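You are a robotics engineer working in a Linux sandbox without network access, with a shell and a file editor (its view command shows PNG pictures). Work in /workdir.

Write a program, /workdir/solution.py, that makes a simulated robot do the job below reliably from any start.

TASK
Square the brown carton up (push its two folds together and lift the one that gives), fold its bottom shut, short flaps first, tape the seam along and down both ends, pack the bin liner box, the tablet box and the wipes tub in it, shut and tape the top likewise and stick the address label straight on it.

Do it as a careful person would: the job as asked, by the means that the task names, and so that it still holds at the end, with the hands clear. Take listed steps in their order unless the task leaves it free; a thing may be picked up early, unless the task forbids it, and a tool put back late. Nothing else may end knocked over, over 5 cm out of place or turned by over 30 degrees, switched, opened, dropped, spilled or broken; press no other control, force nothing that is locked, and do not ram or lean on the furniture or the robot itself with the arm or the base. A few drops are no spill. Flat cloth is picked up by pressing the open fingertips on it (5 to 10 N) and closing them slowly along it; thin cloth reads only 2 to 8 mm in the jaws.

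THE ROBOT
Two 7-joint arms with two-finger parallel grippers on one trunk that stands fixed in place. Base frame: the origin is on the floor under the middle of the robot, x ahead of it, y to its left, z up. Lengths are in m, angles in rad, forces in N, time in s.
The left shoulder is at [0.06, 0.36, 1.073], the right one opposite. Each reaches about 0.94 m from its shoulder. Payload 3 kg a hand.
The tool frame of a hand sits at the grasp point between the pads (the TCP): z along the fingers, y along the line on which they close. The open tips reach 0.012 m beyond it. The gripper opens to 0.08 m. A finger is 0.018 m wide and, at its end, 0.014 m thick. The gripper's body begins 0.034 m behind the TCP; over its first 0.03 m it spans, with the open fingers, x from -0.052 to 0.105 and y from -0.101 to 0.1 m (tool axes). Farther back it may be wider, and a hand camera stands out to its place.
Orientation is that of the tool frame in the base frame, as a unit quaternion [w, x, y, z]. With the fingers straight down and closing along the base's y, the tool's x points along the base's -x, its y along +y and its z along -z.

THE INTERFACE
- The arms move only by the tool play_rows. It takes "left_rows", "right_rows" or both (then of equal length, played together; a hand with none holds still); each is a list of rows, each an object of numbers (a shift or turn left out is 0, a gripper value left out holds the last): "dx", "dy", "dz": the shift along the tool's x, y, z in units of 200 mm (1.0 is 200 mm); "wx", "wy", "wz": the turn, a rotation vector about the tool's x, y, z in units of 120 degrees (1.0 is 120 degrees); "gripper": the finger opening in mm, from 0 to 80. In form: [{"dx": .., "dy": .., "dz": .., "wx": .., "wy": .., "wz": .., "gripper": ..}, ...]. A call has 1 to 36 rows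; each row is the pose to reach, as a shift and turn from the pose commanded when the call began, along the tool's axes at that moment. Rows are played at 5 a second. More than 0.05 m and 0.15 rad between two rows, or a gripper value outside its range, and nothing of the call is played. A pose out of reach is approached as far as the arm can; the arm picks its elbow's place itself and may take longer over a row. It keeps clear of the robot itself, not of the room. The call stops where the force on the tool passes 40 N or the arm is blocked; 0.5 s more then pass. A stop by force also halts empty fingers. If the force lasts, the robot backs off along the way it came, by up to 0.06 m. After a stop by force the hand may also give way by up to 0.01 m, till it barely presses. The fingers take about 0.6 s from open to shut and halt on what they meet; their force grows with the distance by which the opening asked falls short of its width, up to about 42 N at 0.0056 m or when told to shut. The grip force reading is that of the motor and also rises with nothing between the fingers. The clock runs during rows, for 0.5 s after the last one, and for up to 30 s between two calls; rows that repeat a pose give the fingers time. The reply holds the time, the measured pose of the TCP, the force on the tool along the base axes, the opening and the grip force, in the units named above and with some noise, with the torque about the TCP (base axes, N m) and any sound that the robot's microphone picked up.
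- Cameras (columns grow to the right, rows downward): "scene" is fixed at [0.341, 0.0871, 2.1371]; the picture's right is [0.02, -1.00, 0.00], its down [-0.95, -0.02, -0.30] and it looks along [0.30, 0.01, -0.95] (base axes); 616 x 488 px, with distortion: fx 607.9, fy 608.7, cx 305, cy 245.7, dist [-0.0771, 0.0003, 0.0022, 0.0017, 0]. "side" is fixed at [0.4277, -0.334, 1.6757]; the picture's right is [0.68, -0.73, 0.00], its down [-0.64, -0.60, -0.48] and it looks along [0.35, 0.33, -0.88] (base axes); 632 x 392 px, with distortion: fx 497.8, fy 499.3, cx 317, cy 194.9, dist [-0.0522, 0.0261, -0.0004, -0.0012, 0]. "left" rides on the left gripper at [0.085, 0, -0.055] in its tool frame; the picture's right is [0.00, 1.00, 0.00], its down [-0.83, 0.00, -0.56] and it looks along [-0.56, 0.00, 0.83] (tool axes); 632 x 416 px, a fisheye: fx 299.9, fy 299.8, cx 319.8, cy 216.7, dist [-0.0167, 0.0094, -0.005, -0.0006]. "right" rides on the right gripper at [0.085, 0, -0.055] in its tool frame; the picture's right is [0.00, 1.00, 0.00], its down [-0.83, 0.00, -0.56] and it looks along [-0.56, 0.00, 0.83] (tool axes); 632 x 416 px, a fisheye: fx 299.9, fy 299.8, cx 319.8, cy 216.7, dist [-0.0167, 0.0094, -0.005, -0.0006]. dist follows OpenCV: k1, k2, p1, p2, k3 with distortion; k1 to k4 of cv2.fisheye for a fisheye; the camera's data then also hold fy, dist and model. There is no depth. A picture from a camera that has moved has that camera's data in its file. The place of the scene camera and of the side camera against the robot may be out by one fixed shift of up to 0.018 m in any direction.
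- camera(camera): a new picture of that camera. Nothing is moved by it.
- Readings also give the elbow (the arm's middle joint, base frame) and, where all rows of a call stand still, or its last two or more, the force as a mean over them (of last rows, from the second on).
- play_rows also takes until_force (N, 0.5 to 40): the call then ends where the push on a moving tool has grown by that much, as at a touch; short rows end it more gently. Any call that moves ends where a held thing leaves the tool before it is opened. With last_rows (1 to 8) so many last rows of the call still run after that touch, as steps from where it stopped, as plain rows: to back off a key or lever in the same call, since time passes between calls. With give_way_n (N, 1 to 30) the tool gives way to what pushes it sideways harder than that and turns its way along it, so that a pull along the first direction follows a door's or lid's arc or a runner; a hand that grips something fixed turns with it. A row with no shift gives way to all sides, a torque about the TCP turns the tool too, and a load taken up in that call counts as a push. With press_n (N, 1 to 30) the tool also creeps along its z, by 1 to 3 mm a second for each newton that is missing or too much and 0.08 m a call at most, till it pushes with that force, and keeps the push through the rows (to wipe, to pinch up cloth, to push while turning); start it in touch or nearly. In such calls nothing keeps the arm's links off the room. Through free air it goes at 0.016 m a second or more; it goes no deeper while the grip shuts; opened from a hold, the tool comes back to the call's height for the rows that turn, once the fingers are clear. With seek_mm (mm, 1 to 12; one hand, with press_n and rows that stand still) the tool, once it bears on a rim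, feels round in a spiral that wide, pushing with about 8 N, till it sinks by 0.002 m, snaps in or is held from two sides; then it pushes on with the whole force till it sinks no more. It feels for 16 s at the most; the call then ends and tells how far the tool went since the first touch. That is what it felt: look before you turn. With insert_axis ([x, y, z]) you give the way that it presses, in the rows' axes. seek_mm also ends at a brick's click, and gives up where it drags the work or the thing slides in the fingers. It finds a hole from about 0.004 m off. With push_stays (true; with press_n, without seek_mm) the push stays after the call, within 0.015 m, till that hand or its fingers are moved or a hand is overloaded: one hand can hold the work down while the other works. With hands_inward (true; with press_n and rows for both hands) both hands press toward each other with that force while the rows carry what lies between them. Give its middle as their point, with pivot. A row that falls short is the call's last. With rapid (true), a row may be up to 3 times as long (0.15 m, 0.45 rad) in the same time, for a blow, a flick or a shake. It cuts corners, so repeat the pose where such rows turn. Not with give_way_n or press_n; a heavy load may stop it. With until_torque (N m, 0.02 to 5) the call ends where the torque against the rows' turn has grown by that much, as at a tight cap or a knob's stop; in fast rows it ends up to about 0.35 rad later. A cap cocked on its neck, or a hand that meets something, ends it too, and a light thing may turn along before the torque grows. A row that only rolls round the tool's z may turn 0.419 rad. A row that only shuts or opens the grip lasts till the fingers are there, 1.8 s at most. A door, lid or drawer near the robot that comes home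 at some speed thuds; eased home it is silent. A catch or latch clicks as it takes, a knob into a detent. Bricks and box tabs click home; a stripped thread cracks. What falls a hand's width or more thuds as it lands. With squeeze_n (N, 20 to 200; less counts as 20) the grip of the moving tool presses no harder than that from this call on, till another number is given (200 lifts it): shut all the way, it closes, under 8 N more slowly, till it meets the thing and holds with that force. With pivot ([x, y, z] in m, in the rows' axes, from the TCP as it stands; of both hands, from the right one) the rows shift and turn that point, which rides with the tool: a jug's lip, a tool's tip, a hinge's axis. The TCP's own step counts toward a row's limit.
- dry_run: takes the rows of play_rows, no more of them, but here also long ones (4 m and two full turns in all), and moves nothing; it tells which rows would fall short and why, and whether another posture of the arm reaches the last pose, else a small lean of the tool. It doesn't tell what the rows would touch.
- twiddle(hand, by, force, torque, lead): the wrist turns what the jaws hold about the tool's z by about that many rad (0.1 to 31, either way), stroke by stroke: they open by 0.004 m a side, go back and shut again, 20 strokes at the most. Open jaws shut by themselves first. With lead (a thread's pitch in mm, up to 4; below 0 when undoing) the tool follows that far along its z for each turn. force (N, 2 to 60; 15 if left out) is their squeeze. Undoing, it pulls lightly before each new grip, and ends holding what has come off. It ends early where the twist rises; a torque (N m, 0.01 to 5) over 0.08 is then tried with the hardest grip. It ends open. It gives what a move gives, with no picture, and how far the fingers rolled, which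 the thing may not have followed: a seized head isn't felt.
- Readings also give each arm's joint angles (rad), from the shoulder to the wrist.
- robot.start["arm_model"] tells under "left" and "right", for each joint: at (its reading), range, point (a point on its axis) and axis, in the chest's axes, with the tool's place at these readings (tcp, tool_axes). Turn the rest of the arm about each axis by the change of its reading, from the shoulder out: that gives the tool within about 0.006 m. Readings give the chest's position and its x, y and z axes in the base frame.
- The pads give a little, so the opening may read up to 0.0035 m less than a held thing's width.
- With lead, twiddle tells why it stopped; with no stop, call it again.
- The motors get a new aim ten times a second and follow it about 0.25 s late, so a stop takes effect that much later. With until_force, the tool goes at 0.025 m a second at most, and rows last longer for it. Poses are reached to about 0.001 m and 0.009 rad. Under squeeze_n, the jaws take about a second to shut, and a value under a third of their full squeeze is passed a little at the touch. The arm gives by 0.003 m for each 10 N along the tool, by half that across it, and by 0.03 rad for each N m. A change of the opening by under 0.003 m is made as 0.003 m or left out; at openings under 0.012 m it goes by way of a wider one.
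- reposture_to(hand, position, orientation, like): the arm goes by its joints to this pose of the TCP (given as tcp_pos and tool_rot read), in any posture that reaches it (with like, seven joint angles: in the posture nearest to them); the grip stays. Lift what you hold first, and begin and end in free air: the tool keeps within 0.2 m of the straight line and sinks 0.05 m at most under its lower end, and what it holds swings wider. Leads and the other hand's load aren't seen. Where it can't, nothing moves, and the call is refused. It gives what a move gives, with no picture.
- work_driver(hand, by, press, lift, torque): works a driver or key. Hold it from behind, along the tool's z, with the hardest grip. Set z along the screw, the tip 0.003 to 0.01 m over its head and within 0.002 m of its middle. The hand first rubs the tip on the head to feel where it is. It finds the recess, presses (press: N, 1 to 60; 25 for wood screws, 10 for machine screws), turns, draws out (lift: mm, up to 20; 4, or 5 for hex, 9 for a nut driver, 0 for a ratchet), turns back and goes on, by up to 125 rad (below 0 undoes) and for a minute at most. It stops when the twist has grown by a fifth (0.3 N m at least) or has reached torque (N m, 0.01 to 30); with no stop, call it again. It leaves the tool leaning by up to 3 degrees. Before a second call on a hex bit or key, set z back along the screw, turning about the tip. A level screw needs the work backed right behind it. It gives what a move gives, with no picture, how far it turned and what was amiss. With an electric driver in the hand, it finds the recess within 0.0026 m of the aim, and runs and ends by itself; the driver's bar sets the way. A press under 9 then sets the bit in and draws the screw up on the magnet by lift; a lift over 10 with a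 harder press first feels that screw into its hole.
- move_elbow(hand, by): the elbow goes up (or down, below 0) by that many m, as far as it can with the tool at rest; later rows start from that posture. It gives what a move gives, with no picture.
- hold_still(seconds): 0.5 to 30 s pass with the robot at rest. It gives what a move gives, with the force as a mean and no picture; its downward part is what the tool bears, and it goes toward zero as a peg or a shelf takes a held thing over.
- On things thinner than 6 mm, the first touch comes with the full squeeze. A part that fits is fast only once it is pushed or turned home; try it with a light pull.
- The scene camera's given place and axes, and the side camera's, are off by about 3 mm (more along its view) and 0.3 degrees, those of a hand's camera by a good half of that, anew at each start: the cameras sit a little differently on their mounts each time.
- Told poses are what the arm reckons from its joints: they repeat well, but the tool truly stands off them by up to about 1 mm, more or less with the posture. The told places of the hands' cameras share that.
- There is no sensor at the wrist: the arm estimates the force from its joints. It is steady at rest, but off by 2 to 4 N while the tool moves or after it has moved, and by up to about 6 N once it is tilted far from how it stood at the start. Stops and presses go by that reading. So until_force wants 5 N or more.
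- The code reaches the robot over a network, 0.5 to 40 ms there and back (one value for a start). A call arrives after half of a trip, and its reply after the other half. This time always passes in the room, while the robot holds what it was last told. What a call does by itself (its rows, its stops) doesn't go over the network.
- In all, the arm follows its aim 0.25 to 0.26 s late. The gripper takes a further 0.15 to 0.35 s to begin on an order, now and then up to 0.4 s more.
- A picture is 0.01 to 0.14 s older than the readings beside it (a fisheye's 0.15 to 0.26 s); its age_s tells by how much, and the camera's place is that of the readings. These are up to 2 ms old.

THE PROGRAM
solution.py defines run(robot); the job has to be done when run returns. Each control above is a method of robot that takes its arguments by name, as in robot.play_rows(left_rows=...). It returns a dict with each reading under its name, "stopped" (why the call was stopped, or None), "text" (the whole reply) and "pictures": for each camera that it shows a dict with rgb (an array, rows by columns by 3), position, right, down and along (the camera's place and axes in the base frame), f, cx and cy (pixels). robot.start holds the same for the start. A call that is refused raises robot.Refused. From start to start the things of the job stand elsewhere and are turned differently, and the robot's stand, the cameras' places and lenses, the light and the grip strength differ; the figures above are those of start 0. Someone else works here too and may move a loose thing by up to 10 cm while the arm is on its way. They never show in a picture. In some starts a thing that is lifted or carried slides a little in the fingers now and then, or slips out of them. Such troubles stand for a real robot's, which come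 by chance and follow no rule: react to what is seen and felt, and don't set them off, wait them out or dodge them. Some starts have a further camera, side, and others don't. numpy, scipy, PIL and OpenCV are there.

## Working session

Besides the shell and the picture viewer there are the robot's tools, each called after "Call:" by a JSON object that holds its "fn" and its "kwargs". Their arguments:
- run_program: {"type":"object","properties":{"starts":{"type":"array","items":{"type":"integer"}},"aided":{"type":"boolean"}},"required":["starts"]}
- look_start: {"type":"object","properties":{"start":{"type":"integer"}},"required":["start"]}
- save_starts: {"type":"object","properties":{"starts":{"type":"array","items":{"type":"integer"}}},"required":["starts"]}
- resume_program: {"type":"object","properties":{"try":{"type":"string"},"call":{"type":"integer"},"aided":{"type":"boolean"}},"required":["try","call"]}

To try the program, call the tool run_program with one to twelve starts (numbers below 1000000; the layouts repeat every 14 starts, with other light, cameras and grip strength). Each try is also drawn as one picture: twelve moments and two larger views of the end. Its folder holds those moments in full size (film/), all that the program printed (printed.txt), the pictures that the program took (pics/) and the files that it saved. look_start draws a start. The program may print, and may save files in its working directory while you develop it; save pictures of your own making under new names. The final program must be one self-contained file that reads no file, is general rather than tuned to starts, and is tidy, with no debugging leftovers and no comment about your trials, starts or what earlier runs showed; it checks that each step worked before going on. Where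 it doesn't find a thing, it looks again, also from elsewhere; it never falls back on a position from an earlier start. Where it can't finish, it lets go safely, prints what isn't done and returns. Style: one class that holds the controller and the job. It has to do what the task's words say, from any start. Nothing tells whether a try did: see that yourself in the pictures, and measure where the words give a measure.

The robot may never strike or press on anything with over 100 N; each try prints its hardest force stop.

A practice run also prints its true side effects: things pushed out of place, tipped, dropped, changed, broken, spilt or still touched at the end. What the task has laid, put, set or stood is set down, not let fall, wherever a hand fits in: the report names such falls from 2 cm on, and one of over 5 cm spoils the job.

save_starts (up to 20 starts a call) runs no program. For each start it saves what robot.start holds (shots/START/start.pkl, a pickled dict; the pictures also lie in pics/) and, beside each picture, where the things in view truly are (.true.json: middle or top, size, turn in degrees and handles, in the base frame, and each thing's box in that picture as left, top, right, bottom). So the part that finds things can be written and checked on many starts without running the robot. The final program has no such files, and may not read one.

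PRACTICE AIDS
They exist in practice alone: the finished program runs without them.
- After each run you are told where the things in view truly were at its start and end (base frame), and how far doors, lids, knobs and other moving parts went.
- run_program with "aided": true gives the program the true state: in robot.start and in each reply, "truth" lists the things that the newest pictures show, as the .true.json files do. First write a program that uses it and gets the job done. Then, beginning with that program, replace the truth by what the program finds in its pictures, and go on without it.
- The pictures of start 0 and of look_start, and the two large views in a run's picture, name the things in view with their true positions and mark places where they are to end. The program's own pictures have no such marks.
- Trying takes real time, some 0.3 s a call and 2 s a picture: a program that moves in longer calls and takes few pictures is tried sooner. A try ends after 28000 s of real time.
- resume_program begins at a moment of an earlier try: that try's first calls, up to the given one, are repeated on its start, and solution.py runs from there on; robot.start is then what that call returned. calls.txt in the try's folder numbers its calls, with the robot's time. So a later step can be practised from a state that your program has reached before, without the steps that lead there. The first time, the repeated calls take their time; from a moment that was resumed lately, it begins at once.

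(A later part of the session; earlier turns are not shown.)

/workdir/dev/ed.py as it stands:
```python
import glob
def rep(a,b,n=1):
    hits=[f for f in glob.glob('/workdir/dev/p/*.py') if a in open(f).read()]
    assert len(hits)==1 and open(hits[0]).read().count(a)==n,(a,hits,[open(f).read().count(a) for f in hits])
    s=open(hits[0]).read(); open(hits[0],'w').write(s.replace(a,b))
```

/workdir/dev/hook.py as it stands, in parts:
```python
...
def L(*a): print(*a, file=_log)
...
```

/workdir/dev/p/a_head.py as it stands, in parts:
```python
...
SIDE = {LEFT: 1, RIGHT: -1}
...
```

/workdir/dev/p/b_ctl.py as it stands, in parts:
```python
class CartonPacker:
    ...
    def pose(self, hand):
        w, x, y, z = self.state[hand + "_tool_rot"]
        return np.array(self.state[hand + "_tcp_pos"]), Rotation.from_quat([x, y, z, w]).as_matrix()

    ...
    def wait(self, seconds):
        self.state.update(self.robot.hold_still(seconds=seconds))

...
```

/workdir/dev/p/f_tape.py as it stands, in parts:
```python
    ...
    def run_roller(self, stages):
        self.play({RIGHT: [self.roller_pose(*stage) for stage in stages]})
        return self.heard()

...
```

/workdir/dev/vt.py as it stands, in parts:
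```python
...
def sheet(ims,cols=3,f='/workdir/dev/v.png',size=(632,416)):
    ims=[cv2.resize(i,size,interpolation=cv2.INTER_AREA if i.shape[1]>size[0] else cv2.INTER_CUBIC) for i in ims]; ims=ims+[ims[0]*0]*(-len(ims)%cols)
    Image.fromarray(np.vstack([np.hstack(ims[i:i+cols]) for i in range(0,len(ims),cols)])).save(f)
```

```bash
cd /workdir/dev && cat p/b_ctl.py; cat mk.py; cat x_drop.py | head -30
```

```text
class CartonPacker:
    """The controller of both arms and the job that they do."""

    def __init__(self, robot):
        self.robot = robot
        self.state = dict(robot.start)
        self.aim = {hand: self.pose(hand) for hand in SIDE}
        self.mounts = {hand: np.zeros(6) for hand in SIDE}
        self.places = {}
        self.carton = np.array([0.68, -0.04, -90, 2])
        self.top = TABLE + 0.01
        self.bench = None
        self.hold = GUN_HOLD
        self.gun_home = None
        self.strip_whole = False
        self.lifted = set()
        self.put_down = None

    # The arms

    def pose(self, hand):
        w, x, y, z = self.state[hand + "_tool_rot"]
        return np.array(self.state[hand + "_tcp_pos"]), Rotation.from_quat([x, y, z, w]).as_matrix()

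    def force(self, hand):
        return np.array(self.state[hand + "_force"])

    def opening(self, hand):
        return self.state[hand + "_gripper_width"]

    def in_step(self, paths, step, swing):
        """Cut the hands' paths into rows such that the hands pass their n-th poses together."""
        count = max(map(len, paths.values()))
        ways = {hand: np.array([np.r_[position, split(hand, axes)]
                                for position, axes in [self.aim[hand], *path] + path[-1:] * (count - len(path))])
                for hand, path in paths.items()}
        legs = np.diff(list(ways.values()), axis=1)
        needed = np.maximum(np.linalg.norm(legs[..., :3], axis=2) / step,
                            (np.linalg.norm(legs[..., 3:5], axis=2) + np.abs(legs[..., 5])) / swing)
        stages = np.concatenate([np.linspace(i, i + 1, int(n) + 2)[1:] for i, n in enumerate(needed.max(0))])
        rows = {hand: np.column_stack([np.interp(stages, range(count + 1), c) for c in way.T]) for hand, way in ways.items()}
        return {hand: [(row[:3], join(row[3:])) for row in rows[hand]] for hand in paths}

    def row(self, hand, pose, grip):
        position, axes = self.aim[hand]
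        numbers = np.r_[axes.T @ (pose[0] - position) / 0.2,
                        Rotation.from_matrix(axes.T @ pose[1]).as_rotvec(degrees=True) / 120]
        row = dict(zip(("dx", "dy", "dz", "wx", "wy", "wz"), numbers.tolist()))
        return row if grip is None else {**row, "gripper": float(np.clip(grip * 1000, 0, 80))}

    def play(self, paths, grips=None, step=0.045, swing=8.0, **options):
        """Lead the hands through their lists of poses. Tells whether a touch that was asked for ended it."""
        poses = self.in_step(paths, step, swing)
        for first in range(0, max(map(len, poses.values())), 36):
            part = {hand: poses[hand][first:first + 36] for hand in poses}
            rows = {hand + "_rows": [self.row(hand, pose, (grips or {}).get(hand)) for pose in part[hand]] for hand in part}
            self.state.update(self.robot.play_rows(**rows, **options))
            stopped = self.state["stopped"]
            strayed = stopped or "press_n" in options or "out of reach" in self.state["text"]
            self.aim.update({hand: self.pose(hand) if strayed else part[hand][-1] for hand in part})
            if stopped and "left the tool" in stopped:
                self.put_down = None
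            elif stopped and "until_force" in options:
                return True
            if stopped:
                raise RuntimeError(f"the arm was stopped: {stopped}")
        return False

    def play_both(self, moments, **options):
        return self.play({hand: [moment[hand] for moment in moments] for hand in moments[0]}, **options)

    def nudge(self, hand, by, **options):
        return self.play({hand: [shifted(self.aim[hand], by)]}, **options)

    def jaws(self, hand, opening, **options):
        self.play({hand: [self.aim[hand]]}, {hand: opening}, **options)
        return self.opening(hand)

    def release(self, hand, opening):
        self.put_down = None
        self.jaws(hand, opening, squeeze_n=200)

    def wait(self, seconds):
        self.state.update(self.robot.hold_still(seconds=seconds))

    def settle(self, paths, grips=None, **options):
        """Go through poses in free air, come to rest, and reckon further moves from where the hands then are."""
        count = max(map(len, paths.values())) + 2
        self.play({hand: path + path[-1:] * (count - len(path)) for hand, path in paths.items()}, grips, **options)
        self.aim.update({hand: self.pose(hand) for hand in paths})
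        if any(np.linalg.norm(self.aim[hand][0] - path[-1][0]) > 0.015 for hand, path in paths.items()):
            raise RuntimeError("a pose is out of reach")

    def travel(self, goals, grips=None, over=None):
        """Go up, across and down; by default high enough to pass the carton."""
        over = over or max(self.top + FLAP + 0.06, 0.93)
        self.settle({hand: [lifted(hand, self.aim[hand], over), lifted(hand, goal, over), goal] for hand, goal in goals.items()}, grips)

    def unwind(self, hand, position):
        """Bring an arm back to its plain posture, with the elbow up and the fingers down."""
        self.state.update(self.robot.reposture_to(hand=hand, position=position.tolist(), orientation=[0, 0, 1, 0],
                                                  like=[0, -0.1, 0, 2.1, 0, 1.1, 0]))
        self.aim[hand] = self.pose(hand)

    # Looking

    def picture(self, hand):
        picture = develop(self.robot.camera(camera=hand)["pictures"][hand])
        return {**remounted(picture, self.mounts[hand]), "hand": hand}

    def pictures_from(self, goals):
        self.travel(goals, {hand: 0.08 for hand in goals})
        return [self.picture(hand) for hand in goals]

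    def front_views(self, z):
        return {hand: (spot(self.carton, z) + Y * side * 0.14 - X * 0.12, DOWN) for hand, side in SIDE.items()}

    def side_views(self, z, ahead=0.0):
        return {hand: (spot(self.carton, z) + Y * side * 0.17 + X * ahead, leaning(Y * side, 15)) for hand, side in SIDE.items()}

    def match_carton(self, pictures, shape, guesses, spread):
        """Fit the carton where it is thought to be, else wherever its colour shows."""
        masks = [paint(picture, "brown") for picture in pictures]
        best = match(pictures, masks, shape, guesses, np.array(spread, float))
        middles = [point for p, m in zip(pictures, masks) for point in patches(p, m, (TABLE + self.top) / 2)[:1]]
        if best[1] > 0.8 or not middles:
            return best
        others = [np.r_[np.mean(middles, 0)[:2], guesses[0][2] + yaw, guesses[0][3:]] for yaw in (0, 25, -25, 55, -55, 90)]
        return max(best, match(pictures, masks, shape, others, np.array(spread, float)), key=lambda result: result[1])

    def find_carton(self, shape, guesses, spread, front=False):
        for rise, ahead in ((0.16, 0), (0.18, 0.04), (0.23, -0.05)):
            z = max(self.top, 0.84) + rise
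            pictures = self.pictures_from(self.front_views(z)) if front else []
            pictures += self.pictures_from(self.side_views(z, ahead))
            place, score = self.match_carton(pictures, shape, guesses, spread)
            if score > 0.72:
                self.carton = place
                return pictures
        raise RuntimeError("the carton isn't found as it should be")

    def find_tube(self, *angles):
        """Find the lying carton, opened by about one of these angles."""
        guesses = [np.r_[self.carton[:3], angle] for angle in angles]
        pictures = self.find_carton(lambda place, _: tube_shape(place), guesses, (0.05, 0.05, 20, 0.3 if angles == (2,) else 15))
        self.top = TABLE + 2 * CARD + WIDTH * sin(self.carton[3])
        return pictures

    def find_standing(self, long_flaps, short_flaps, front=False):
        """Find the standing carton, with each flap folded in by about one of these angles."""
        guesses = [np.r_[self.carton[:4], angles] for angles in itertools.product(long_flaps, long_flaps, short_flaps, short_flaps)]
        doubts = [0.1 if flaps == (90,) else 8 for flaps in (long_flaps, long_flaps, short_flaps, short_flaps)]
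        return self.find_carton(lambda place, _: carton_shape(place, self.top), guesses, (0.05, 0.05, 20, 3, *doubts), front)

    def spot_thing(self, name, picture):
        """Look for a loose thing in one picture and note its place. Tells whether it is there."""
        def fit(size):
            if name == GUN:
                guesses = [np.r_[(point - heading(yaw) * ahead)[:2], yaw] for point in patches(picture, mask, 0.8)
                           for yaw in (0, 45, -45) for ahead in (0, 0.126)]
            else:
                middles = patches(picture, mask, TABLE + size[2] * (1 if name == LABEL else 0.6))
                guesses = [np.r_[point[:2], yaw] for point in middles for yaw in (0, 45, -45, 90)]
            place, score = match([picture], [mask], lambda place, _: thing_shape(name, np.r_[place, size]),
                                 [known[:3]] + guesses, np.array([0.03, 0.03, 30]))
            return score - 0.05 * (size != tuple(known[3:])), place, size

        mask, known = paint(picture, TONES[name]), self.places.get(name, np.r_[0.7, 0, 0, SIZES[name][0]])
        score, place, size = max(map(fit, SIZES[name] if name in self.lifted else SIZES[name][:1]), key=lambda result: result[0])
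        if score > 0.65:
            self.places[name] = np.r_[place[:2], wrap(place[2], 360 if name == GUN else 180), size]
        return score > 0.65

    def survey(self, hand, names):
        """Find loose things on that hand's side of the table, from one place after another."""
        for x, y, z in ((0.6, 0.32, 1.1), (0.78, 0.3, 1.03), (0.7, 0.42, 1.05), (0.66, 0.18, 1.07), (0.54, 0.3, 1.0)):
            if names:
                picture, = self.pictures_from({hand: (np.array([x, y * SIDE[hand], z]), leaning(-X, 8))})
                names = [name for name in names if not self.spot_thing(name, picture)]
        if names:
            raise RuntimeError("not found: " + ", ".join(names))

    def calibrate(self, pictures):
        """Learn how the cameras sit on their mounts from several views of the flat carton."""
        def shape(numbers, picture):
            true = remounted(picture, numbers[4:10] if picture["hand"] == LEFT else numbers[10:])
            return [picture["position"] + (corners - true["position"]) @ true["axes"].T @ picture["axes"]
                    for corners in tube_shape(numbers)]

        numbers, score = match(pictures, [paint(picture, "brown") for picture in pictures], shape,
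                               [np.r_[self.carton, np.zeros(12)]],
                               np.array([0.01, 0.01, 3, 0.3] + ([0.2] * 3 + [0.002] * 3) * 2), reach=6)
        if score > 0.85:
            self.carton = numbers[:4]
            self.mounts[LEFT] += numbers[4:10]
            self.mounts[RIGHT] += numbers[10:]
        return score > 0.85

    def slot_shade(self, pictures, yaw):
        """How bright the carton is where the slots between its flaps are if the fold towards yaw gives."""
        line = spot(self.carton, TABLE + 0.01) + np.outer(np.r_[-0.115:-0.06:8j, 0.06:0.115:8j], heading(yaw + 90))
        shades = []
        for picture in pictures:
            values = [sample(picture, line - heading(yaw) * offset)[2].mean() for offset in np.arange(0.028, 0.043, 0.001)]
            shades.append(min(values) / max(*values, 1e-3))
        return np.mean(shades)

    def find_everything(self):
        for _ in range(3):
            pictures = self.find_tube(2) + self.pictures_from(self.front_views(1.09))
            self.carton[2] = wrap(min(self.carton[2], self.carton[2] + 180, key=lambda yaw: self.slot_shade(pictures, yaw)))
            if self.calibrate(pictures + self.pictures_from(self.side_views(0.9))):
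                break
        self.survey(LEFT, [LINER, TABLET, TUB, LABEL])
        self.survey(RIGHT, [GUN])
"""mk.py [last] [run_dir first] | mk.py final"""
import sys,glob,pickle,base64
src=''.join(open(f).read() for f in sorted(glob.glob('/workdir/dev/p/*.py')))
a=sys.argv[1:]
if a[:1]==['final']: open('/workdir/solution.py','w').write(src); sys.exit()
exp=''
if a and a[0].endswith('.py'): exp='\n'+open('/workdir/dev/'+a[0]).read(); a=a[1:]
last=int(a[0]) if a else 99; first=0; state=None; call=0
if len(a)>1:
    first=int(a[2]); call,st=pickle.load(open(f'{a[1]}/stage{first}.pkl','rb')); state=base64.b64encode(pickle.dumps(st)).decode(); print('resume at call',call)
open('/workdir/solution.py','w').write(src+f'\nHOOKLINE={src.count(chr(10))}; FIRST={first}; LAST={last}; CALL0={call}; STATE={state!r}\n'+open('/workdir/dev/hook.py').read()+exp)
def experiment(job):
    self = job
    def dive(d): return [self.swing_poses()[i] for i in range(7, d, -1)]
    def corridor(out): return lambda: self.play({RIGHT: [shifted(self.roller_pose(-0.14, -0.055, 8), -self.left * 0.14), shifted(self.roller_pose(-0.136, -0.055, 8), -self.left * out)]})
    cases = dict([('staging', lambda: None),
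             ('high staging', lambda: self.nudge(RIGHT, UP * 0.08 + Y * 0.12)),
             ('return', lambda: self.play({RIGHT: [shifted(self.roller_pose(0.03, -0.055, 20), -self.left * 0.2)]})),
             ('dive 60', lambda: self.play({RIGHT: dive(4)})),
             ('dive 30', lambda: self.play({RIGHT: dive(2)})),
             ('beside', lambda: self.play({RIGHT: self.swing_poses()[::-1] + [self.holding_gun(np.array([0.63, self.bench - 0.165, 0.8]), np.eye(3))]})),
 ('corridor 14', corridor(0.14)), ('corridor 5', corridor(0.05))])
    self.find_standing((52, 90), (90,))
    for name in ['beside', 'return', 'staging', 'dive 30', 'corridor 14', 'corridor 5']:
        move = cases[name]
        L('=== stage 20 CASE', name)
        self.attempt(lambda: (self.take_gun(), move()))
        self.attempt(lambda: self.jaws(RIGHT, 0.05)); self.wait(2); self.put_down = None
        self.let_go()
        for k in range(3):
            t = self.attempt(self.recover_gun); L('RESULT', name, t)
            if t is None: break
            self.let_go()
        else: return
```

```bash
cd /workdir/dev && cat hook.py; sed -n 1,60p p/a_head.py; cat vt.py | head -40
```

```text
# ---------------- dev hook ----------------
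import pickle, base64, sys as _sys, traceback
np.set_printoptions(precision=4, suppress=True, linewidth=220)
_log = open('log.txt', 'w', buffering=1)
def L(*a): print(*a, file=_log)
def _f(v, n=0): return '[' + ' '.join(f'{x:.{n}f}' for x in v) + ']'
def _who():
    fr = _sys._getframe(1); names = []
    while fr:
        n = fr.f_code.co_name
        if fr.f_lineno < HOOKLINE and n not in ('play', 'play_both', 'nudge', 'settle', 'work', 'run', '<listcomp>', '<lambda>', '<dictcomp>', 'picture', 'pictures_from') and fr.f_globals is globals(): names.append(f'{n}:{fr.f_lineno}')
        fr = fr.f_back
    return '<'.join(names[:2])
class Spy:
    def __init__(s, robot):
        s.r = robot; s.start = robot.start; s.Refused = robot.Refused; s.n = CALL0; s.T = {}; s.fresh = {}; s.last = dict(robot.start); s.job = None
    def __getattr__(s, name):
        fn = getattr(s.r, name)
        def call(**kw):
            s.n += 1
            try: r = fn(**kw)
            except s.Refused as e:
                L(s.n, name, _who(), 'REFUSED', e); raise
            t = r.get('truth'); t = (t['things'] if isinstance(t, dict) else t) or []
            if name == 'camera':
                s.T.update({x['name']: x for x in t}); s.fresh.update({x['name']: s.n for x in t})
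                pc = dict(r['pictures'][kw['camera']]); rgb = pc.pop('rgb')
                pickle.dump(dict(pic=pc, png=cv2.imencode('.png', rgb)[1], truth=t, mount=s.job.mounts.get(kw['camera']), carton=s.job.carton, top=s.job.top, places=s.job.places), open(f"c{s.n:03d}_{kw['camera']}.pkl", 'wb'))
                L(s.n, 'pic', kw['camera'], _who())
                return r
            s.last.update(r)
            hs = [h for h in SIDE if h + "_rows" in kw or kw.get("hand") == h or (h == LEFT and "lay_strip" in _who() and "rip" in r["text"])] or list(SIDE)
            o = f"{s.n} t{r.get('time', 0):.0f} {_who()} {'' if name == 'play_rows' else name}"
            for h in hs:
                if h + '_tcp_pos' in r: o += f" |{h[0]} {_f(np.array(r[h + '_tcp_pos']) * 1000)} F{_f(r[h + '_force'], 1)} w{r[h + '_gripper_width'] * 1000:.1f} g{r[h + '_grip_force']:.0f} T{_f(r[h + '_ft_torque'], 2)} q{_f(r[h + '_joint angles'], 1)}"
            L(o)
            for l in r['text'].split('\n'):
                if l and not l.startswith(('left_', 'right_', 'time', 'chest', 'truth', 'left joints', 'right joints', 'stops so far', 'taken')): L('     >>', l[:200])
            return r
        return call
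class Dev(CartonPacker):
    def truth_carton(s):
        T = {n: t for n, t in s.robot.T.items() if s.robot.fresh[n] > s.robot.n - 3 and n.startswith('brown')}
        c = T.get('brown carton'); o = ''
        if c: o += f"front {c['centre']} yaw {c['yaw']} tilt {c['tilt']} "
        if 'brown carton inside' in T: o += f"inside {T['brown carton inside']['top']} "
        return o + ' '.join(f"{n.split()[2][0]}{n.split()[3][0].upper()}={t['now']}" for n, t in sorted(T.items(), key=lambda x: x[0].split()[::-1]) if 'now' in t and abs(t['now']) > 1)
    def match_carton(s, *a):
        r = super().match_carton(*a); L('   FIT', None if r[0] is None else (_f(r[0][:2] * 1000, 1), _f(r[0][2:], 1)), f'sc {r[1]:.2f}'); L('   TRUE', s.truth_carton()); return r
    def calibrate(s, *a):
        r = super().calibrate(*a); L('   CAL', r, s.carton, [_f(m * [1, 1, 1, 1e3, 1e3, 1e3], 2) for m in s.mounts.values()]); return r
    def check_hold(s):
        try: super().check_hold()
        finally: L('   HOLD', _f(s.hold * [1e3, 1e3, 1], 1), f'sc {LASTSCORE[0]:.2f}')
    def taped(s, p, line):
        r = super().taped(p, line); L('   TAPED', r, _f([np.median(sample(p, line + s.left * o)[1:].prod(0)) for o in (-.038, -.011, .011, .038)], 2)); return r
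    def is_packed(s, n):
        r = super().is_packed(n); L('   PACKED', n, r); return r
    def find_label(s):
        try: r = super().find_label()
        finally: L(f'   LABEL sc {LASTSCORE[0]:.2f}', s.robot.T.get('address label'))
        L('   LABEL at', _f((spot(r) - spot(s.carton)) @ turn(UP, s.carton[2]) * 1000, 1), f'{r[2] - s.carton[2]:.1f}'); return r
    def slot_shade(s, p, yaw):
        r = super().slot_shade(p, yaw); L(f'   slot {yaw:.0f} {r:.2f}'); return r
    def spot_thing(s, name, picture):
        r = super().spot_thing(name, picture); t = s.robot.T.get('red tape gun' if name == GUN else name); o = f'   SPOT {name} {r} {s.places.get(name)} sc {LASTSCORE[0]:.2f}'
        if t and name in s.places:
            c = t['handles'][0] if name == GUN else t['centre']; p = s.places[name]
            o += f" err {_f((p[:2] - c[:2]) * 1000, 1)} {wrap(p[2] - t['yaw'] - 90 * (name == LABEL), 180):.1f} z{c[2]} tilt {t['tilt']}"
        L(o); return r
    def find_gun(s):
        try: r = super().find_gun()
        finally: L(f'   GUN sc {LASTSCORE[0]:.2f}', s.robot.T.get('red tape gun'))
        L('   GUN at', _f(r[0] * 1000), 'u', _f(r[1][:, 0], 2), 'v', _f(r[1][:, 1], 2), 'w', _f(r[1][:, 2], 2)); return r
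    def steps(s):
        def wrap_step(i, name, fn):
            def go():
                L(f'=== stage {i} {name} after call {s.robot.n}')
                if i not in _saved: _saved.add(i); pickle.dump((s.robot.n, {k: v for k, v in vars(s).items() if k not in ('robot', 'state')}), open(f'stage{i}.pkl', 'wb'))
                try: fn()
                except RuntimeError as e: L('!!! TROUBLE', e); print('trouble in', name, ':', str(e)[:110]); raise
                except BaseException: L(traceback.format_exc()[-900:]); raise
            return go
        return [(n, wrap_step(i, n, f)) for i, (n, f) in enumerate(super().steps())][FIRST:LAST]
_saved = set(); LASTSCORE = [0]; _match = match
def match(*a, **k):
    r = _match(*a, **k); LASTSCORE[0] = r[1]; return r
def run(robot):
    spy = Spy(robot); job = Dev(spy); spy.job = job
    if STATE: vars(job).update(pickle.loads(base64.b64decode(STATE)))
    job.work()
    if 'experiment' in globals(): experiment(job)
    L('END', spy.n, spy.last['time'])
"""Square, tape, pack, shut and label a carton with two arms and their hand cameras.

Lengths are in metres and angles in degrees. A pose is a pair (position, axes) in the base frame.
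A place on the table is an array (x, y, yaw, ...); that of a loose thing goes on with its length, width and height.
"""
import itertools

import cv2
import numpy as np
from scipy.spatial.transform import Rotation

LEFT, RIGHT = "left", "right"
SIDE = {LEFT: 1, RIGHT: -1}
X, Y, UP = np.eye(3)
DOWN = np.diag([-1.0, 1.0, -1.0])
TABLE = 0.75
BENCH_X = 0.66

# The carton, measured between its creases.
LENGTH, WIDTH, WALL, FLAP, CARD = 0.22, 0.15, 0.101, 0.076, 0.0035
HALF_LENGTH, HALF_WIDTH, HALF_TUBE = LENGTH / 2 + CARD, WIDTH / 2 + CARD, WALL / 2 + FLAP

# Colours as (hue, tolerance of the hue, least saturation).
COLOURS = {"brown": (32, 12, 0.21), "amber": (32, 12, 0.57), "red": (0, 14, 0.4),
           "green": (135, 30, 0.33), "blue": (215, 22, 0.36), "yellow": (52, 9, 0.42)}
LINER, TABLET, TUB, LABEL, GUN = "bin liner box", "tablet box", "wipes tub", "address label", "tape gun"
# Length, width and height of each thing: as it should stand, then as it may lie after a fall.
SIZES = {LINER: [(0.105, 0.045, 0.045), (0.045, 0.045, 0.105)], TUB: [(0.048, 0.048, 0.071), (0.071, 0.048, 0.048)],
         TABLET: [(0.075, 0.042, 0.05), (0.075, 0.05, 0.042), (0.05, 0.042, 0.075)],
         LABEL: [(0.114, 0.076, 0.075)], GUN: [(0.307, 0.125, 0.058)]}
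# How each is packed: how far left, the lean of the hand, and slots to try, each how far near and how much tilted.
PACKING = {LINER: (-0.012, 24, np.array([(0.061, 32)])),
           TABLET: (-0.028, 28, np.array([(-0.012, -5), (0.061, 32), (-0.061, -32)])),
           TUB: (0.039, 0, np.array([(0, 0), (-0.061, -28), (0.061, 28)]))}
# The tape gun in its own axes (ahead, left, up, from the handle's middle), and how the hand takes it.
ROLLER, ROLL, GUN_HOLD = np.array([(0.235, -0.034, 0.001), (0.126, 0.025, 0.0), (0.058, 0.001, 0.0)])
TONES = {LINER: "green", TABLET: "blue", TUB: "tub", LABEL: "label", GUN: "red"}


def unit(v):
    return np.asarray(v, float) / np.linalg.norm(v)


def sin(degrees):
    return np.sin(np.radians(degrees))


def cos(degrees):
    return np.cos(np.radians(degrees))


def heading(yaw):
    return np.array([cos(yaw), sin(yaw), 0.0])


def wrap(degrees, period=360):
    return (degrees + period / 2) % period - period / 2


def spot(place, z=TABLE):
import sys,pickle,glob,time,json; sys.path.insert(0,'/workdir/dev')
exec(''.join(open(f).read() for f in sorted(glob.glob('/workdir/dev/p/*.py'))))
from PIL import Image
np.set_printoptions(precision=4, suppress=True, linewidth=200)
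def raw(f):
    d=pickle.load(open(glob.glob(f if f.startswith('/') else f'/workdir/runs/{f}*')[0],'rb'))
    if 'png' in d: d['pic']['rgb']=cv2.imdecode(d['png'],1)
    return d
def ld(f,cal=True):
    d=raw(f); t=d.get('truth') or []; t=t['things'] if isinstance(t,dict) else t
    m=d.get('mount'); pc=remounted(develop(d['pic']),m if cal and m is not None else np.zeros(6)); pc['hand']=LEFT if 'left' in glob.glob(f if f.startswith('/') else f'/workdir/runs/{f}*')[0] else RIGHT; pc['d']=d
    return pc,{x['name']:x for x in t}
def overlay(pc,mask,solids):
    im=pc['rgb'].copy()
    if mask is not None:
        e=cv2.morphologyEx(mask.astype(np.uint8),cv2.MORPH_GRADIENT,np.ones((2,2)))>0; im[e]=(0,255,255)
    if solids is not None:
        g=np.argwhere(np.ones(im.shape[:2]))[:,::-1]; m=miss(pc,rays(pc,g),solids).reshape(im.shape[:2]); im[np.abs(m)<0.5]=(255,0,255)
    im[~pc['free']]//=2
    return im
def sheet(ims,cols=3,f='/workdir/dev/v.png',size=(632,416)):
    ims=[cv2.resize(i,size,interpolation=cv2.INTER_AREA if i.shape[1]>size[0] else cv2.INTER_CUBIC) for i in ims]; ims=ims+[ims[0]*0]*(-len(ims)%cols)
    Image.fromarray(np.vstack([np.hstack(ims[i:i+cols]) for i in range(0,len(ims),cols)])).save(f)
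```

```bash
cd /workdir/dev && cat > x_look.py <<'E'
def experiment(job):
    self = job
    self.carton = np.array([0.660, -0.0557, 1.0, -2.9, 90, 90, 90, 90]); self.hold = np.array([0.058, 0.0007, 1.4])
    def snap(tag):
        for c in ('scene', 'side', 'left', 'right'):
            try:
                r = self.robot.r.camera(camera=c); cv2.imwrite(f'k_{tag}_{c}.png', r['pictures'][c]['rgb'][..., ::-1])
                if c == 'right': L(tag, [t for t in (r['truth']['things'] if isinstance(r['truth'], dict) else r['truth']) if 'gun' in t['name']])
            except Exception as e: L('no', c, e)
    self.wait(0.5); snap('a')
    for near in (-0.095, -0.085, -0.075, -0.065):
        self.run_roller([(near, 0.0115)] * 3)
    snap('b')
E
python3 mk.py x_look.py 8 ../runs/071_start7 8
```

```text
resume at call 123
```

Call:
{"fn": "resume_program", "kwargs": {"try": "071_start7", "call": 142, "aided": true}}

```text
start 7: the program crashed; ended at 362 s after 8 calls; force stops 0; side effects: parcel back bottom is still touched; parcel front bottom is still touched; parcel gun is still touched; picture: runs/072_start7/film.png
truly, at the start (base frame, m): bin liner box middle [0.742, 0.263, 0.772], turned -175.0 degrees; brown carton inside top [0.678, 0.037, 0.828], turned -96.0 degrees; tablet box middle [0.892, 0.251, 0.775], turned 127.0 degrees; wipes tub middle [0.637, 0.224, 0.785], turned 139.0 degrees; address label middle [0.775, 0.393, 0.825], turned -63.0 degrees; brown carton back wall middle [0.706, -0.117, 0.761], turned to 178.0 degrees (shut 90.0, open 0.0); brown carton right wall middle [0.702, -0.152, 0.754], turned to 2.0 degrees (shut 90.0, open 0.0); brown carton back bottom flap middle [0.617, -0.107, 0.761], turned to 0.0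 degrees (shut 90.0, open 0.0); brown carton right bottom flap middle [0.618, -0.143, 0.754], turned to -0.0 degrees (shut 90.0, open 0.0); brown carton back top flap middle [0.794, -0.127, 0.761], turned to 0.0 degrees (shut 90.0, open 0.0); brown carton right top flap middle [0.786, -0.161, 0.754], turned to -0.0 degrees (shut 90.0, open 0.0); brown carton front bottom flap middle [0.634, 0.042, 0.752], turned to 0.0 degrees (shut 90.0, open 0.0); brown carton left bottom flap middle [0.641, 0.076, 0.758], turned to 0.0 degrees (shut 90.0, open 0.0); brown carton left wall middle [0.726, 0.067, 0.758], turned to 2.0 degrees (shut 90.0, open 0.0); red tape gun middle [0.809, -0.4, 0.779], turned 21.0 degrees; brown carton front top flap middle [0.81, 0.022, 0.752], turned to 0.0 degrees (shut 90.0, open 0.0)
truly, at the end (base frame, m): brown carton middle [0.558, -0.134, 0.876], turned -5.0 degrees; bin liner box middle [0.742, 0.263, 0.772], turned -175.0 degrees; brown carton inside top [0.565, -0.058, 0.921], turned -5.0 degrees; tablet box middle [0.892, 0.251, 0.775], turned 127.0 degrees; wipes tub middle [0.599, 0.26, 0.785], turned 140.0 degrees; address label middle [0.775, 0.393, 0.825], turned -63.0 degrees; brown carton front bottom flap middle [0.561, -0.096, 0.927], turned to 90.3 degrees (shut 90.0, open 0.0); brown carton back bottom flap middle [0.574, -0.02, 0.927], turned to 90.3 degrees (shut 90.0, open 0.0); brown carton left bottom flap middle [0.494, -0.052, 0.923], turned to 90.0 degrees (shut 90.0, open 0.0); red tape gun middle [0.773, -0.064, 1.016], turned -134.0 degrees; brown carton right bottom flap middle [0.641, -0.064, 0.923], turned to 90.0 degrees (shut 90.0, open 0.0); brown carton back wall middle [0.578, 0.018, 0.876], turned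 to 92.1 degrees (shut 90.0, open 0.0); brown carton left wall middle [0.456, -0.047, 0.876], turned to 87.9 degrees (shut 90.0, open 0.0); brown carton right wall middle [0.679, -0.069, 0.876], turned to 87.9 degrees (shut 90.0, open 0.0); brown carton front top flap middle [0.558, -0.134, 0.788], turned to 0.8 degrees (shut 90.0, open 0.0); brown carton left top flap middle [0.457, -0.047, 0.791], turned to -0.0 degrees (shut 90.0, open 0.0)
truly, parts that move: brown carton back wall turns from 90 (shut) to 0 (open) degrees: 178 at the start, 45.4 to 178 on the way, 92.1 at the end; brown carton right wall turns from 90 (shut) to 0 (open) degrees: 2 at the start, 2 to 134.6 on the way, 87.9 at the end; brown carton back bottom flap turns from 90 (shut) to 0 (open) degrees: 0 at the start, -74.3 to 90.3 on the way, 90.3 at the end; brown carton right bottom flap turns from 90 (shut) to 0 (open) degrees: -0 at the start, -0 to 108 on the way, 90 at the end; brown carton back top flap turns from 90 (shut) to 0 (open) degrees: 0 at the start, 0 to 8 on the way, 1.4 at the end; brown carton right top flap turns from 90 (shut) to 0 (open) degrees: -0 at the start, -0 to -0 on the way, -0 at the end; brown carton front bottom flap turns from 90 (shut) to 0 (open) degrees: 0 at the start, -75 to 90.3 on the way, 90.3 at the end; brown carton left bottom flap turns from 90 (shut) to 0 (open) degrees: 0 at the start, 0 to 107.4 on the way, 90 at the end
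The carton is packed, taped and labelled.
Traceback (most recent call last):
  File "solution.py", line 1531, in run
    if 'experiment' in globals(): experiment(job)
                                  ~~~~~~~~~~^^^^^
  File "solution.py", line 1545, in experiment
    self.run_roller([(near, 0.0115)] * 3)
    ~~~~~~~~~~~~~~~^^^^^^^^^^^^^^^^^^^^^^
  File "solution.py", line 1227, in run_roller
    self.play({RIGHT: [self.roller_pose(*stage) for stage in stages]})
    ~~~~~~~~~^^^^^^^^^^^^^^^^^^^^^^^^^^^^^^^^^^^^^^^^^^^^^^^^^^^^^^^^^
  File "solution.py", line 530, in play
    self.state.update(self.robot.play_rows(**rows, **options))
                      ~~~~~~~~~~~~~~~~~~~~^^^^^^^^^^^^^^^^^^^
  File "solution.py", line 1460, in call
    try: r = fn(**kw)
             ~~^^^^^^
Refused: row 1 steps farther than a row can; nothing moved
```

```bash
cd /workdir/dev && ls ../runs/072_start7/ | head -20; cat ../runs/072_start7/log.txt | cut -c1-400 | head; python3 -c "
from vt import *
ims=[cv2.imread(f)[...,::-1] for f in sorted(glob.glob('../runs/072_start7/k_a_*'))]
sheet(ims,2)"
```

```text
calls.txt
film
film.png
k_a_left.png
k_a_right.png
k_a_scene.png
k_a_side.png
log.txt
pics
printed.txt
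solution.py
124 t358 wait:557 hold_still |l [564 -61 940] F[0.3 0.8 7.7] w33.0 g0 T[-0.08 0.16 0.11] q[0.4 0.5 0.4 1.8 -0.2 0.9 0.9] |r [802 -54 1118] F[7.1 -0.4 3.0] w21.9 g32 T[-0.09 -0.81 0.22] q[0.1 0.8 -0.0 1.2 1.7 1.5 1.1]
a [{'name': 'red tape gun', 'centre': [0.82, -0.052, 1.079], 'size': [0.307, 0.125, 0.058], 'yaw': 34.0, 'tilt': 91, 'foot_top_z': [0.923, 1.235], 'handles': [[0.8, -0.054, 1.172]]}]
125 t361 run_roller:1227  |r [767 -50 1064] F[14.4 -3.2 -3.6] w38.1 g32 T[-0.16 -2.28 0.66] q[0.5 0.7 -0.5 1.4 1.6 1.4 2.0]
     >> right hand out of reach, approached as far as the arm can: row 10 (row 10: joint 7 at its end (1 is at the shoulder); short by 0.004 m and 0.07 rad)
     >> heard: rip
126 t362 run_roller:1227  |r [767 -50 1064] F[13.4 -2.6 -5.0] w38.1 g32 T[-0.08 -2.32 0.60] q[0.5 0.7 -0.5 1.4 1.6 1.4 2.0]
     >> right hand out of reach, approached as far as the arm can: row 1 (row 1: joint 7 at its end (1 is at the shoulder); short by 0.001 m and 0.122 rad)
127 play_rows run_roller:1227 REFUSED row 1 steps farther than a row can; nothing moved
```

View /workdir/dev/v.png

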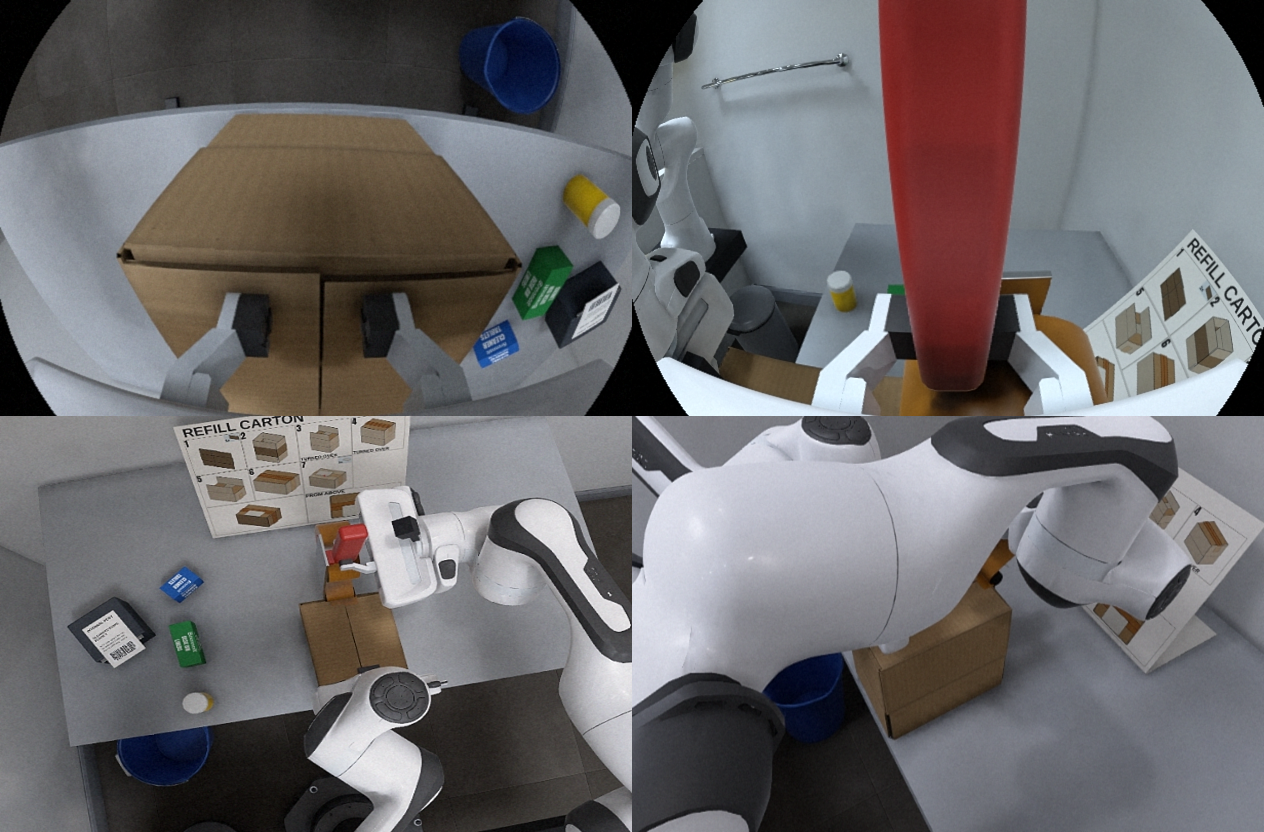

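```bash
cd /workdir/dev && python3 - <<'E'
from ed import rep
rep("""(-0.12, 0.016, 3), (-0.111, 0.021, 1),
                  (-0.105, 0.018), (-0.105, 0.011), (-0.105, 0.011)]""","""(-0.12, 0.016, 3), (-0.11, 0.021, 1),
                  (-0.098, 0.019), (-0.098, 0.011), (-0.098, 0.011)]""")
rep("np.linspace(-0.1, -0.065, 8)","np.linspace(-0.094, -0.065, 7)")
rep("""        self.aim = {hand: self.pose(hand) for hand in SIDE}
        if self.put_down and""","""        if self.put_down and""")
rep("for _ in range(6):\n                trouble","for _ in range(10):\n                trouble")
E
python3 mk.py; cat p/c_goods.py
```

```text
    # The goods

    def obstacles(self, but):
        boxes = [box for name, place in self.places.items() if name != but for box in footprints(name, place)]
        if self.top < TABLE + 0.05:
            return boxes + [(spot(self.carton), self.carton[2], (LENGTH + WIDTH) / 2, HALF_TUBE, 0.012)]
        return boxes + [(spot(self.carton), self.carton[2], HALF_LENGTH, 0.135, self.top + FLAP - TABLE)]

    def merit(self, name, place, grip):
        """How well the left hand can take a thing at that place with that grip; below zero if it can't."""
        pose = grasp_pose(place, grip)
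        reach = max(stretch(LEFT, shifted(pose, UP * rise)) for rise in (0, 0.2))
        if reach > 0.717:
            return -1.0
        width = grip_width(place, grip)
        points = hand_points(pose, min(width + 0.024, 0.08))
        space = min(room(points, self.obstacles(name)), points[:, 2].min() - TABLE, 0.015) - 0.004
        doubt = 30 * max(reach - 0.685, 0) + abs(grip[2]) / 8 + abs(grip[1]) / 100 + 30 * abs(grip[3]) + 8 * (width > 0.07)
        return space / (1 + doubt)

    def packing_grips(self, name, place):
        twists = [] if is_tipped(name, place) else range(0, 360, 30 if name == TUB else 180)
        return [(twist, PACKING[name][1], 0, 0, 0.007) for twist in twists]

    def moving_grips(self, name, place):
        if is_tipped(name, place):
            grips = itertools.product(range(0, 360, 90 if name == LINER else 180), range(40, 76, 5), [0], [place[3] / 2 - 0.016], [0.02])
            return [grip for grip in grips if hand_points(grasp_pose(*righted(place, grip)), 0.07)[:, 2].min() > TABLE + 0.01]
        twists = range(0, 360, {TUB: 30, TABLET: 90, LINER: 180}[name])
        shifts = (0, -0.02, 0.02) if name == LINER else (0,)
        return list(itertools.product(twists, (0, 15, 30, 40, 50), (0, -12, 12), shifts, (0.005, -0.002)))

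    def best_grip(self, name, place, grips):
        """The best of the grips that this function lists, and its merit."""
        return max([(None, 0.0)] + [(grip, self.merit(name, place, grip)) for grip in grips(name, place)], key=lambda result: result[1])

    def pick(self, name, grips):
        """Take a thing with the best of these grips and lift it. Gives that grip, or None if none is free."""
        for _ in tries(f"the {name} can't be picked up", 6):
            place = self.places[name]
            grip, _ = self.best_grip(name, place, grips)
            if grip is None:
                return None
            picture, = self.pictures_from({LEFT: shifted(grasp_pose(place, grip), UP * 0.07)})
            if not self.spot_thing(name, picture):
                self.survey(LEFT, [name])
                continue
            seen, width = self.places[name], grip_width(place, grip)
            seen[2] = place[2] + wrap(seen[2] - place[2], 180) * (name != TUB or is_tipped(name, seen))
            if np.linalg.norm((seen - place) * (1, 1, 0.001, 2, 2, 2)) > 0.012:
                continue
            self.play({LEFT: [shifted(grasp_pose(seen, grip), UP * 0.045)] * 4}, {LEFT: width + 0.024})
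            self.lifted.add(name)
            blocked = self.play({LEFT: [grasp_pose(seen, grip)]}, step=0.01, until_force=9)
            if not blocked and abs(self.jaws(LEFT, 0, squeeze_n=25) - width) < 0.01:
                self.put_down = lambda: self.set_down(name, seen, grip)
                self.play({LEFT: [shifted(self.aim[LEFT], UP * rise) for rise in (0.005, 0.015, 0.03, 0.12)]})
                return grip
            self.jaws(LEFT, width + 0.024)
            self.nudge(LEFT, UP * 0.08, step=0.02)

    def free_place(self, name, now, grip):
        """The roomiest place clear of the bench from which the thing can be packed."""
        boxes, best = self.obstacles(name), (0.0, now)
        enough = np.clip(0.8 * self.merit(name, now, grip), 0.001, 0.002)
        outline = lattice(*((-size / 2, size / 2) for size in now[3:5]), (0, 0))
        for x, y, yaw in itertools.product(np.arange(0.6, 0.81, 0.03), np.arange(self.bench + 0.32, 0.45, 0.03), range(0, 360, 30)):
            place = np.r_[x, y, yaw, now[3:]]
            space = min(room(outline @ turn(UP, -yaw) + spot(place), boxes), 0.06) - 0.015
            worth = space / (1 + np.linalg.norm((place - now)[:2]) + abs(wrap(yaw - now[2])) / 500)
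            if worth > best[0] and self.merit(name, place, grip) > enough and self.best_grip(name, place, self.packing_grips)[1] > 0.006:
                best = (worth, place)
        return best[1]

    def set_down(self, name, place, grip):
        pose = grasp_pose(place, grip)
        self.travel({LEFT: shifted(pose, UP * 0.025)})
        self.play({LEFT: [shifted(pose, -UP * 0.003)]}, step=0.004, until_force=6)
        self.release(LEFT, grip_width(place, grip) + 0.024)
        self.nudge(LEFT, UP * 0.08, step=0.02)
        self.places[name] = place

    def move_aside(self, name):
        """Move a thing to a free place, and stand it as it should stand if it has fallen over."""
        grip = self.pick(name, self.moving_grips)
        if grip is None:
            raise RuntimeError(f"there is no room to take the {name}")
        place = self.places[name]
        if is_tipped(name, place):
            place, grip = righted(place, grip)
        self.set_down(name, self.free_place(name, place, grip), grip)

    def packing_pose(self, name, rise, slot=(0, 0)):
        """The pose that has the thing's lowest edge this high over the carton's floor."""
        (left, lean, _), (_, width, height), (near, tilt) = PACKING[name], SIZES[name][0], slot
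        edge, tilted = self.near * np.sign(tilt) * width / 2, turn(self.left, tilt)
        position = self.on(left, near, rise - 0.096) - edge + tilted @ (edge + UP * (height - 0.007))
        return position, tilted @ leaning(self.left, lean, -1)

    def is_packed(self, name):
        """Look into the carton for a thing, lying below the rim."""
        picture, = self.pictures_from({LEFT: self.packing_pose(TABLET, 0.227)})
        mask = paint(picture, "pale") | paint(picture, "yellow") if name == TUB else paint(picture, TONES[name])
        rows, columns = np.nonzero(cv2.erode(np.uint8(mask & picture["free"]), np.ones((15, 15) if name == TUB else (3, 3))))
        seen = (ground(picture, np.column_stack([columns, rows]), self.top) - spot(self.carton)) @ turn(UP, self.carton[2])
        return np.sum((np.abs(seen[:, 0]) < LENGTH / 2) & (np.abs(seen[:, 1]) < WIDTH / 2)) > 150

    def pack(self, name):
        for _ in tries(f"the {name} can't be taken as the carton needs it"):
            grip = self.pick(name, self.packing_grips)
            if grip is not None:
                break
            self.move_aside(name)
        above = self.packing_pose(name, 0.2)
        beside = shifted(above, self.left * 0.22)
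        self.settle({LEFT: [lifted(LEFT, self.aim[LEFT], beside[0][2]), beside, above, above, self.packing_pose(name, 0.1)]})
        for slot in PACKING[name][2]:
            way = [self.packing_pose(name, 0.06, slot * share) for share in np.linspace(0, 1, 6)]
            if not self.play({LEFT: way + [self.packing_pose(name, 0.007, slot)]}, step=0.01, until_force=10):
                self.play({LEFT: [self.packing_pose(name, -0.002, slot)]}, step=0.003, until_force=6)
            rise = self.aim[LEFT][0][2] - self.packing_pose(name, 0, slot)[0][2]
            if rise < 0.037:
                break
            self.play({LEFT: way[::-1]}, step=0.02)
        else:
            raise RuntimeError(f"the {name} doesn't go into the carton")
        self.release(LEFT, self.opening(LEFT) + 0.013)
        way = [self.packing_pose(name, rise + 0.09 - 0.065 * share, slot * share) for share in np.linspace(1, 0, 7)]
        self.play({LEFT: way + [self.packing_pose(name, 0.21)]}, step=0.03)

    def pack_goods(self):
        self.find_standing((-42,), (0,))
        self.travel({RIGHT: (np.array([0.6, -0.42, 1.05]), DOWN)})
        for name in (LINER, TABLET, TUB):
            for _ in tries(f"the {name} isn't in the carton"):
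                if name not in self.places or self.is_packed(name):
                    break
                self.nudge(LEFT, self.left * 0.25)
                self.pack(name)
            self.places.pop(name, None)
        self.nudge(LEFT, self.left * 0.25)
```

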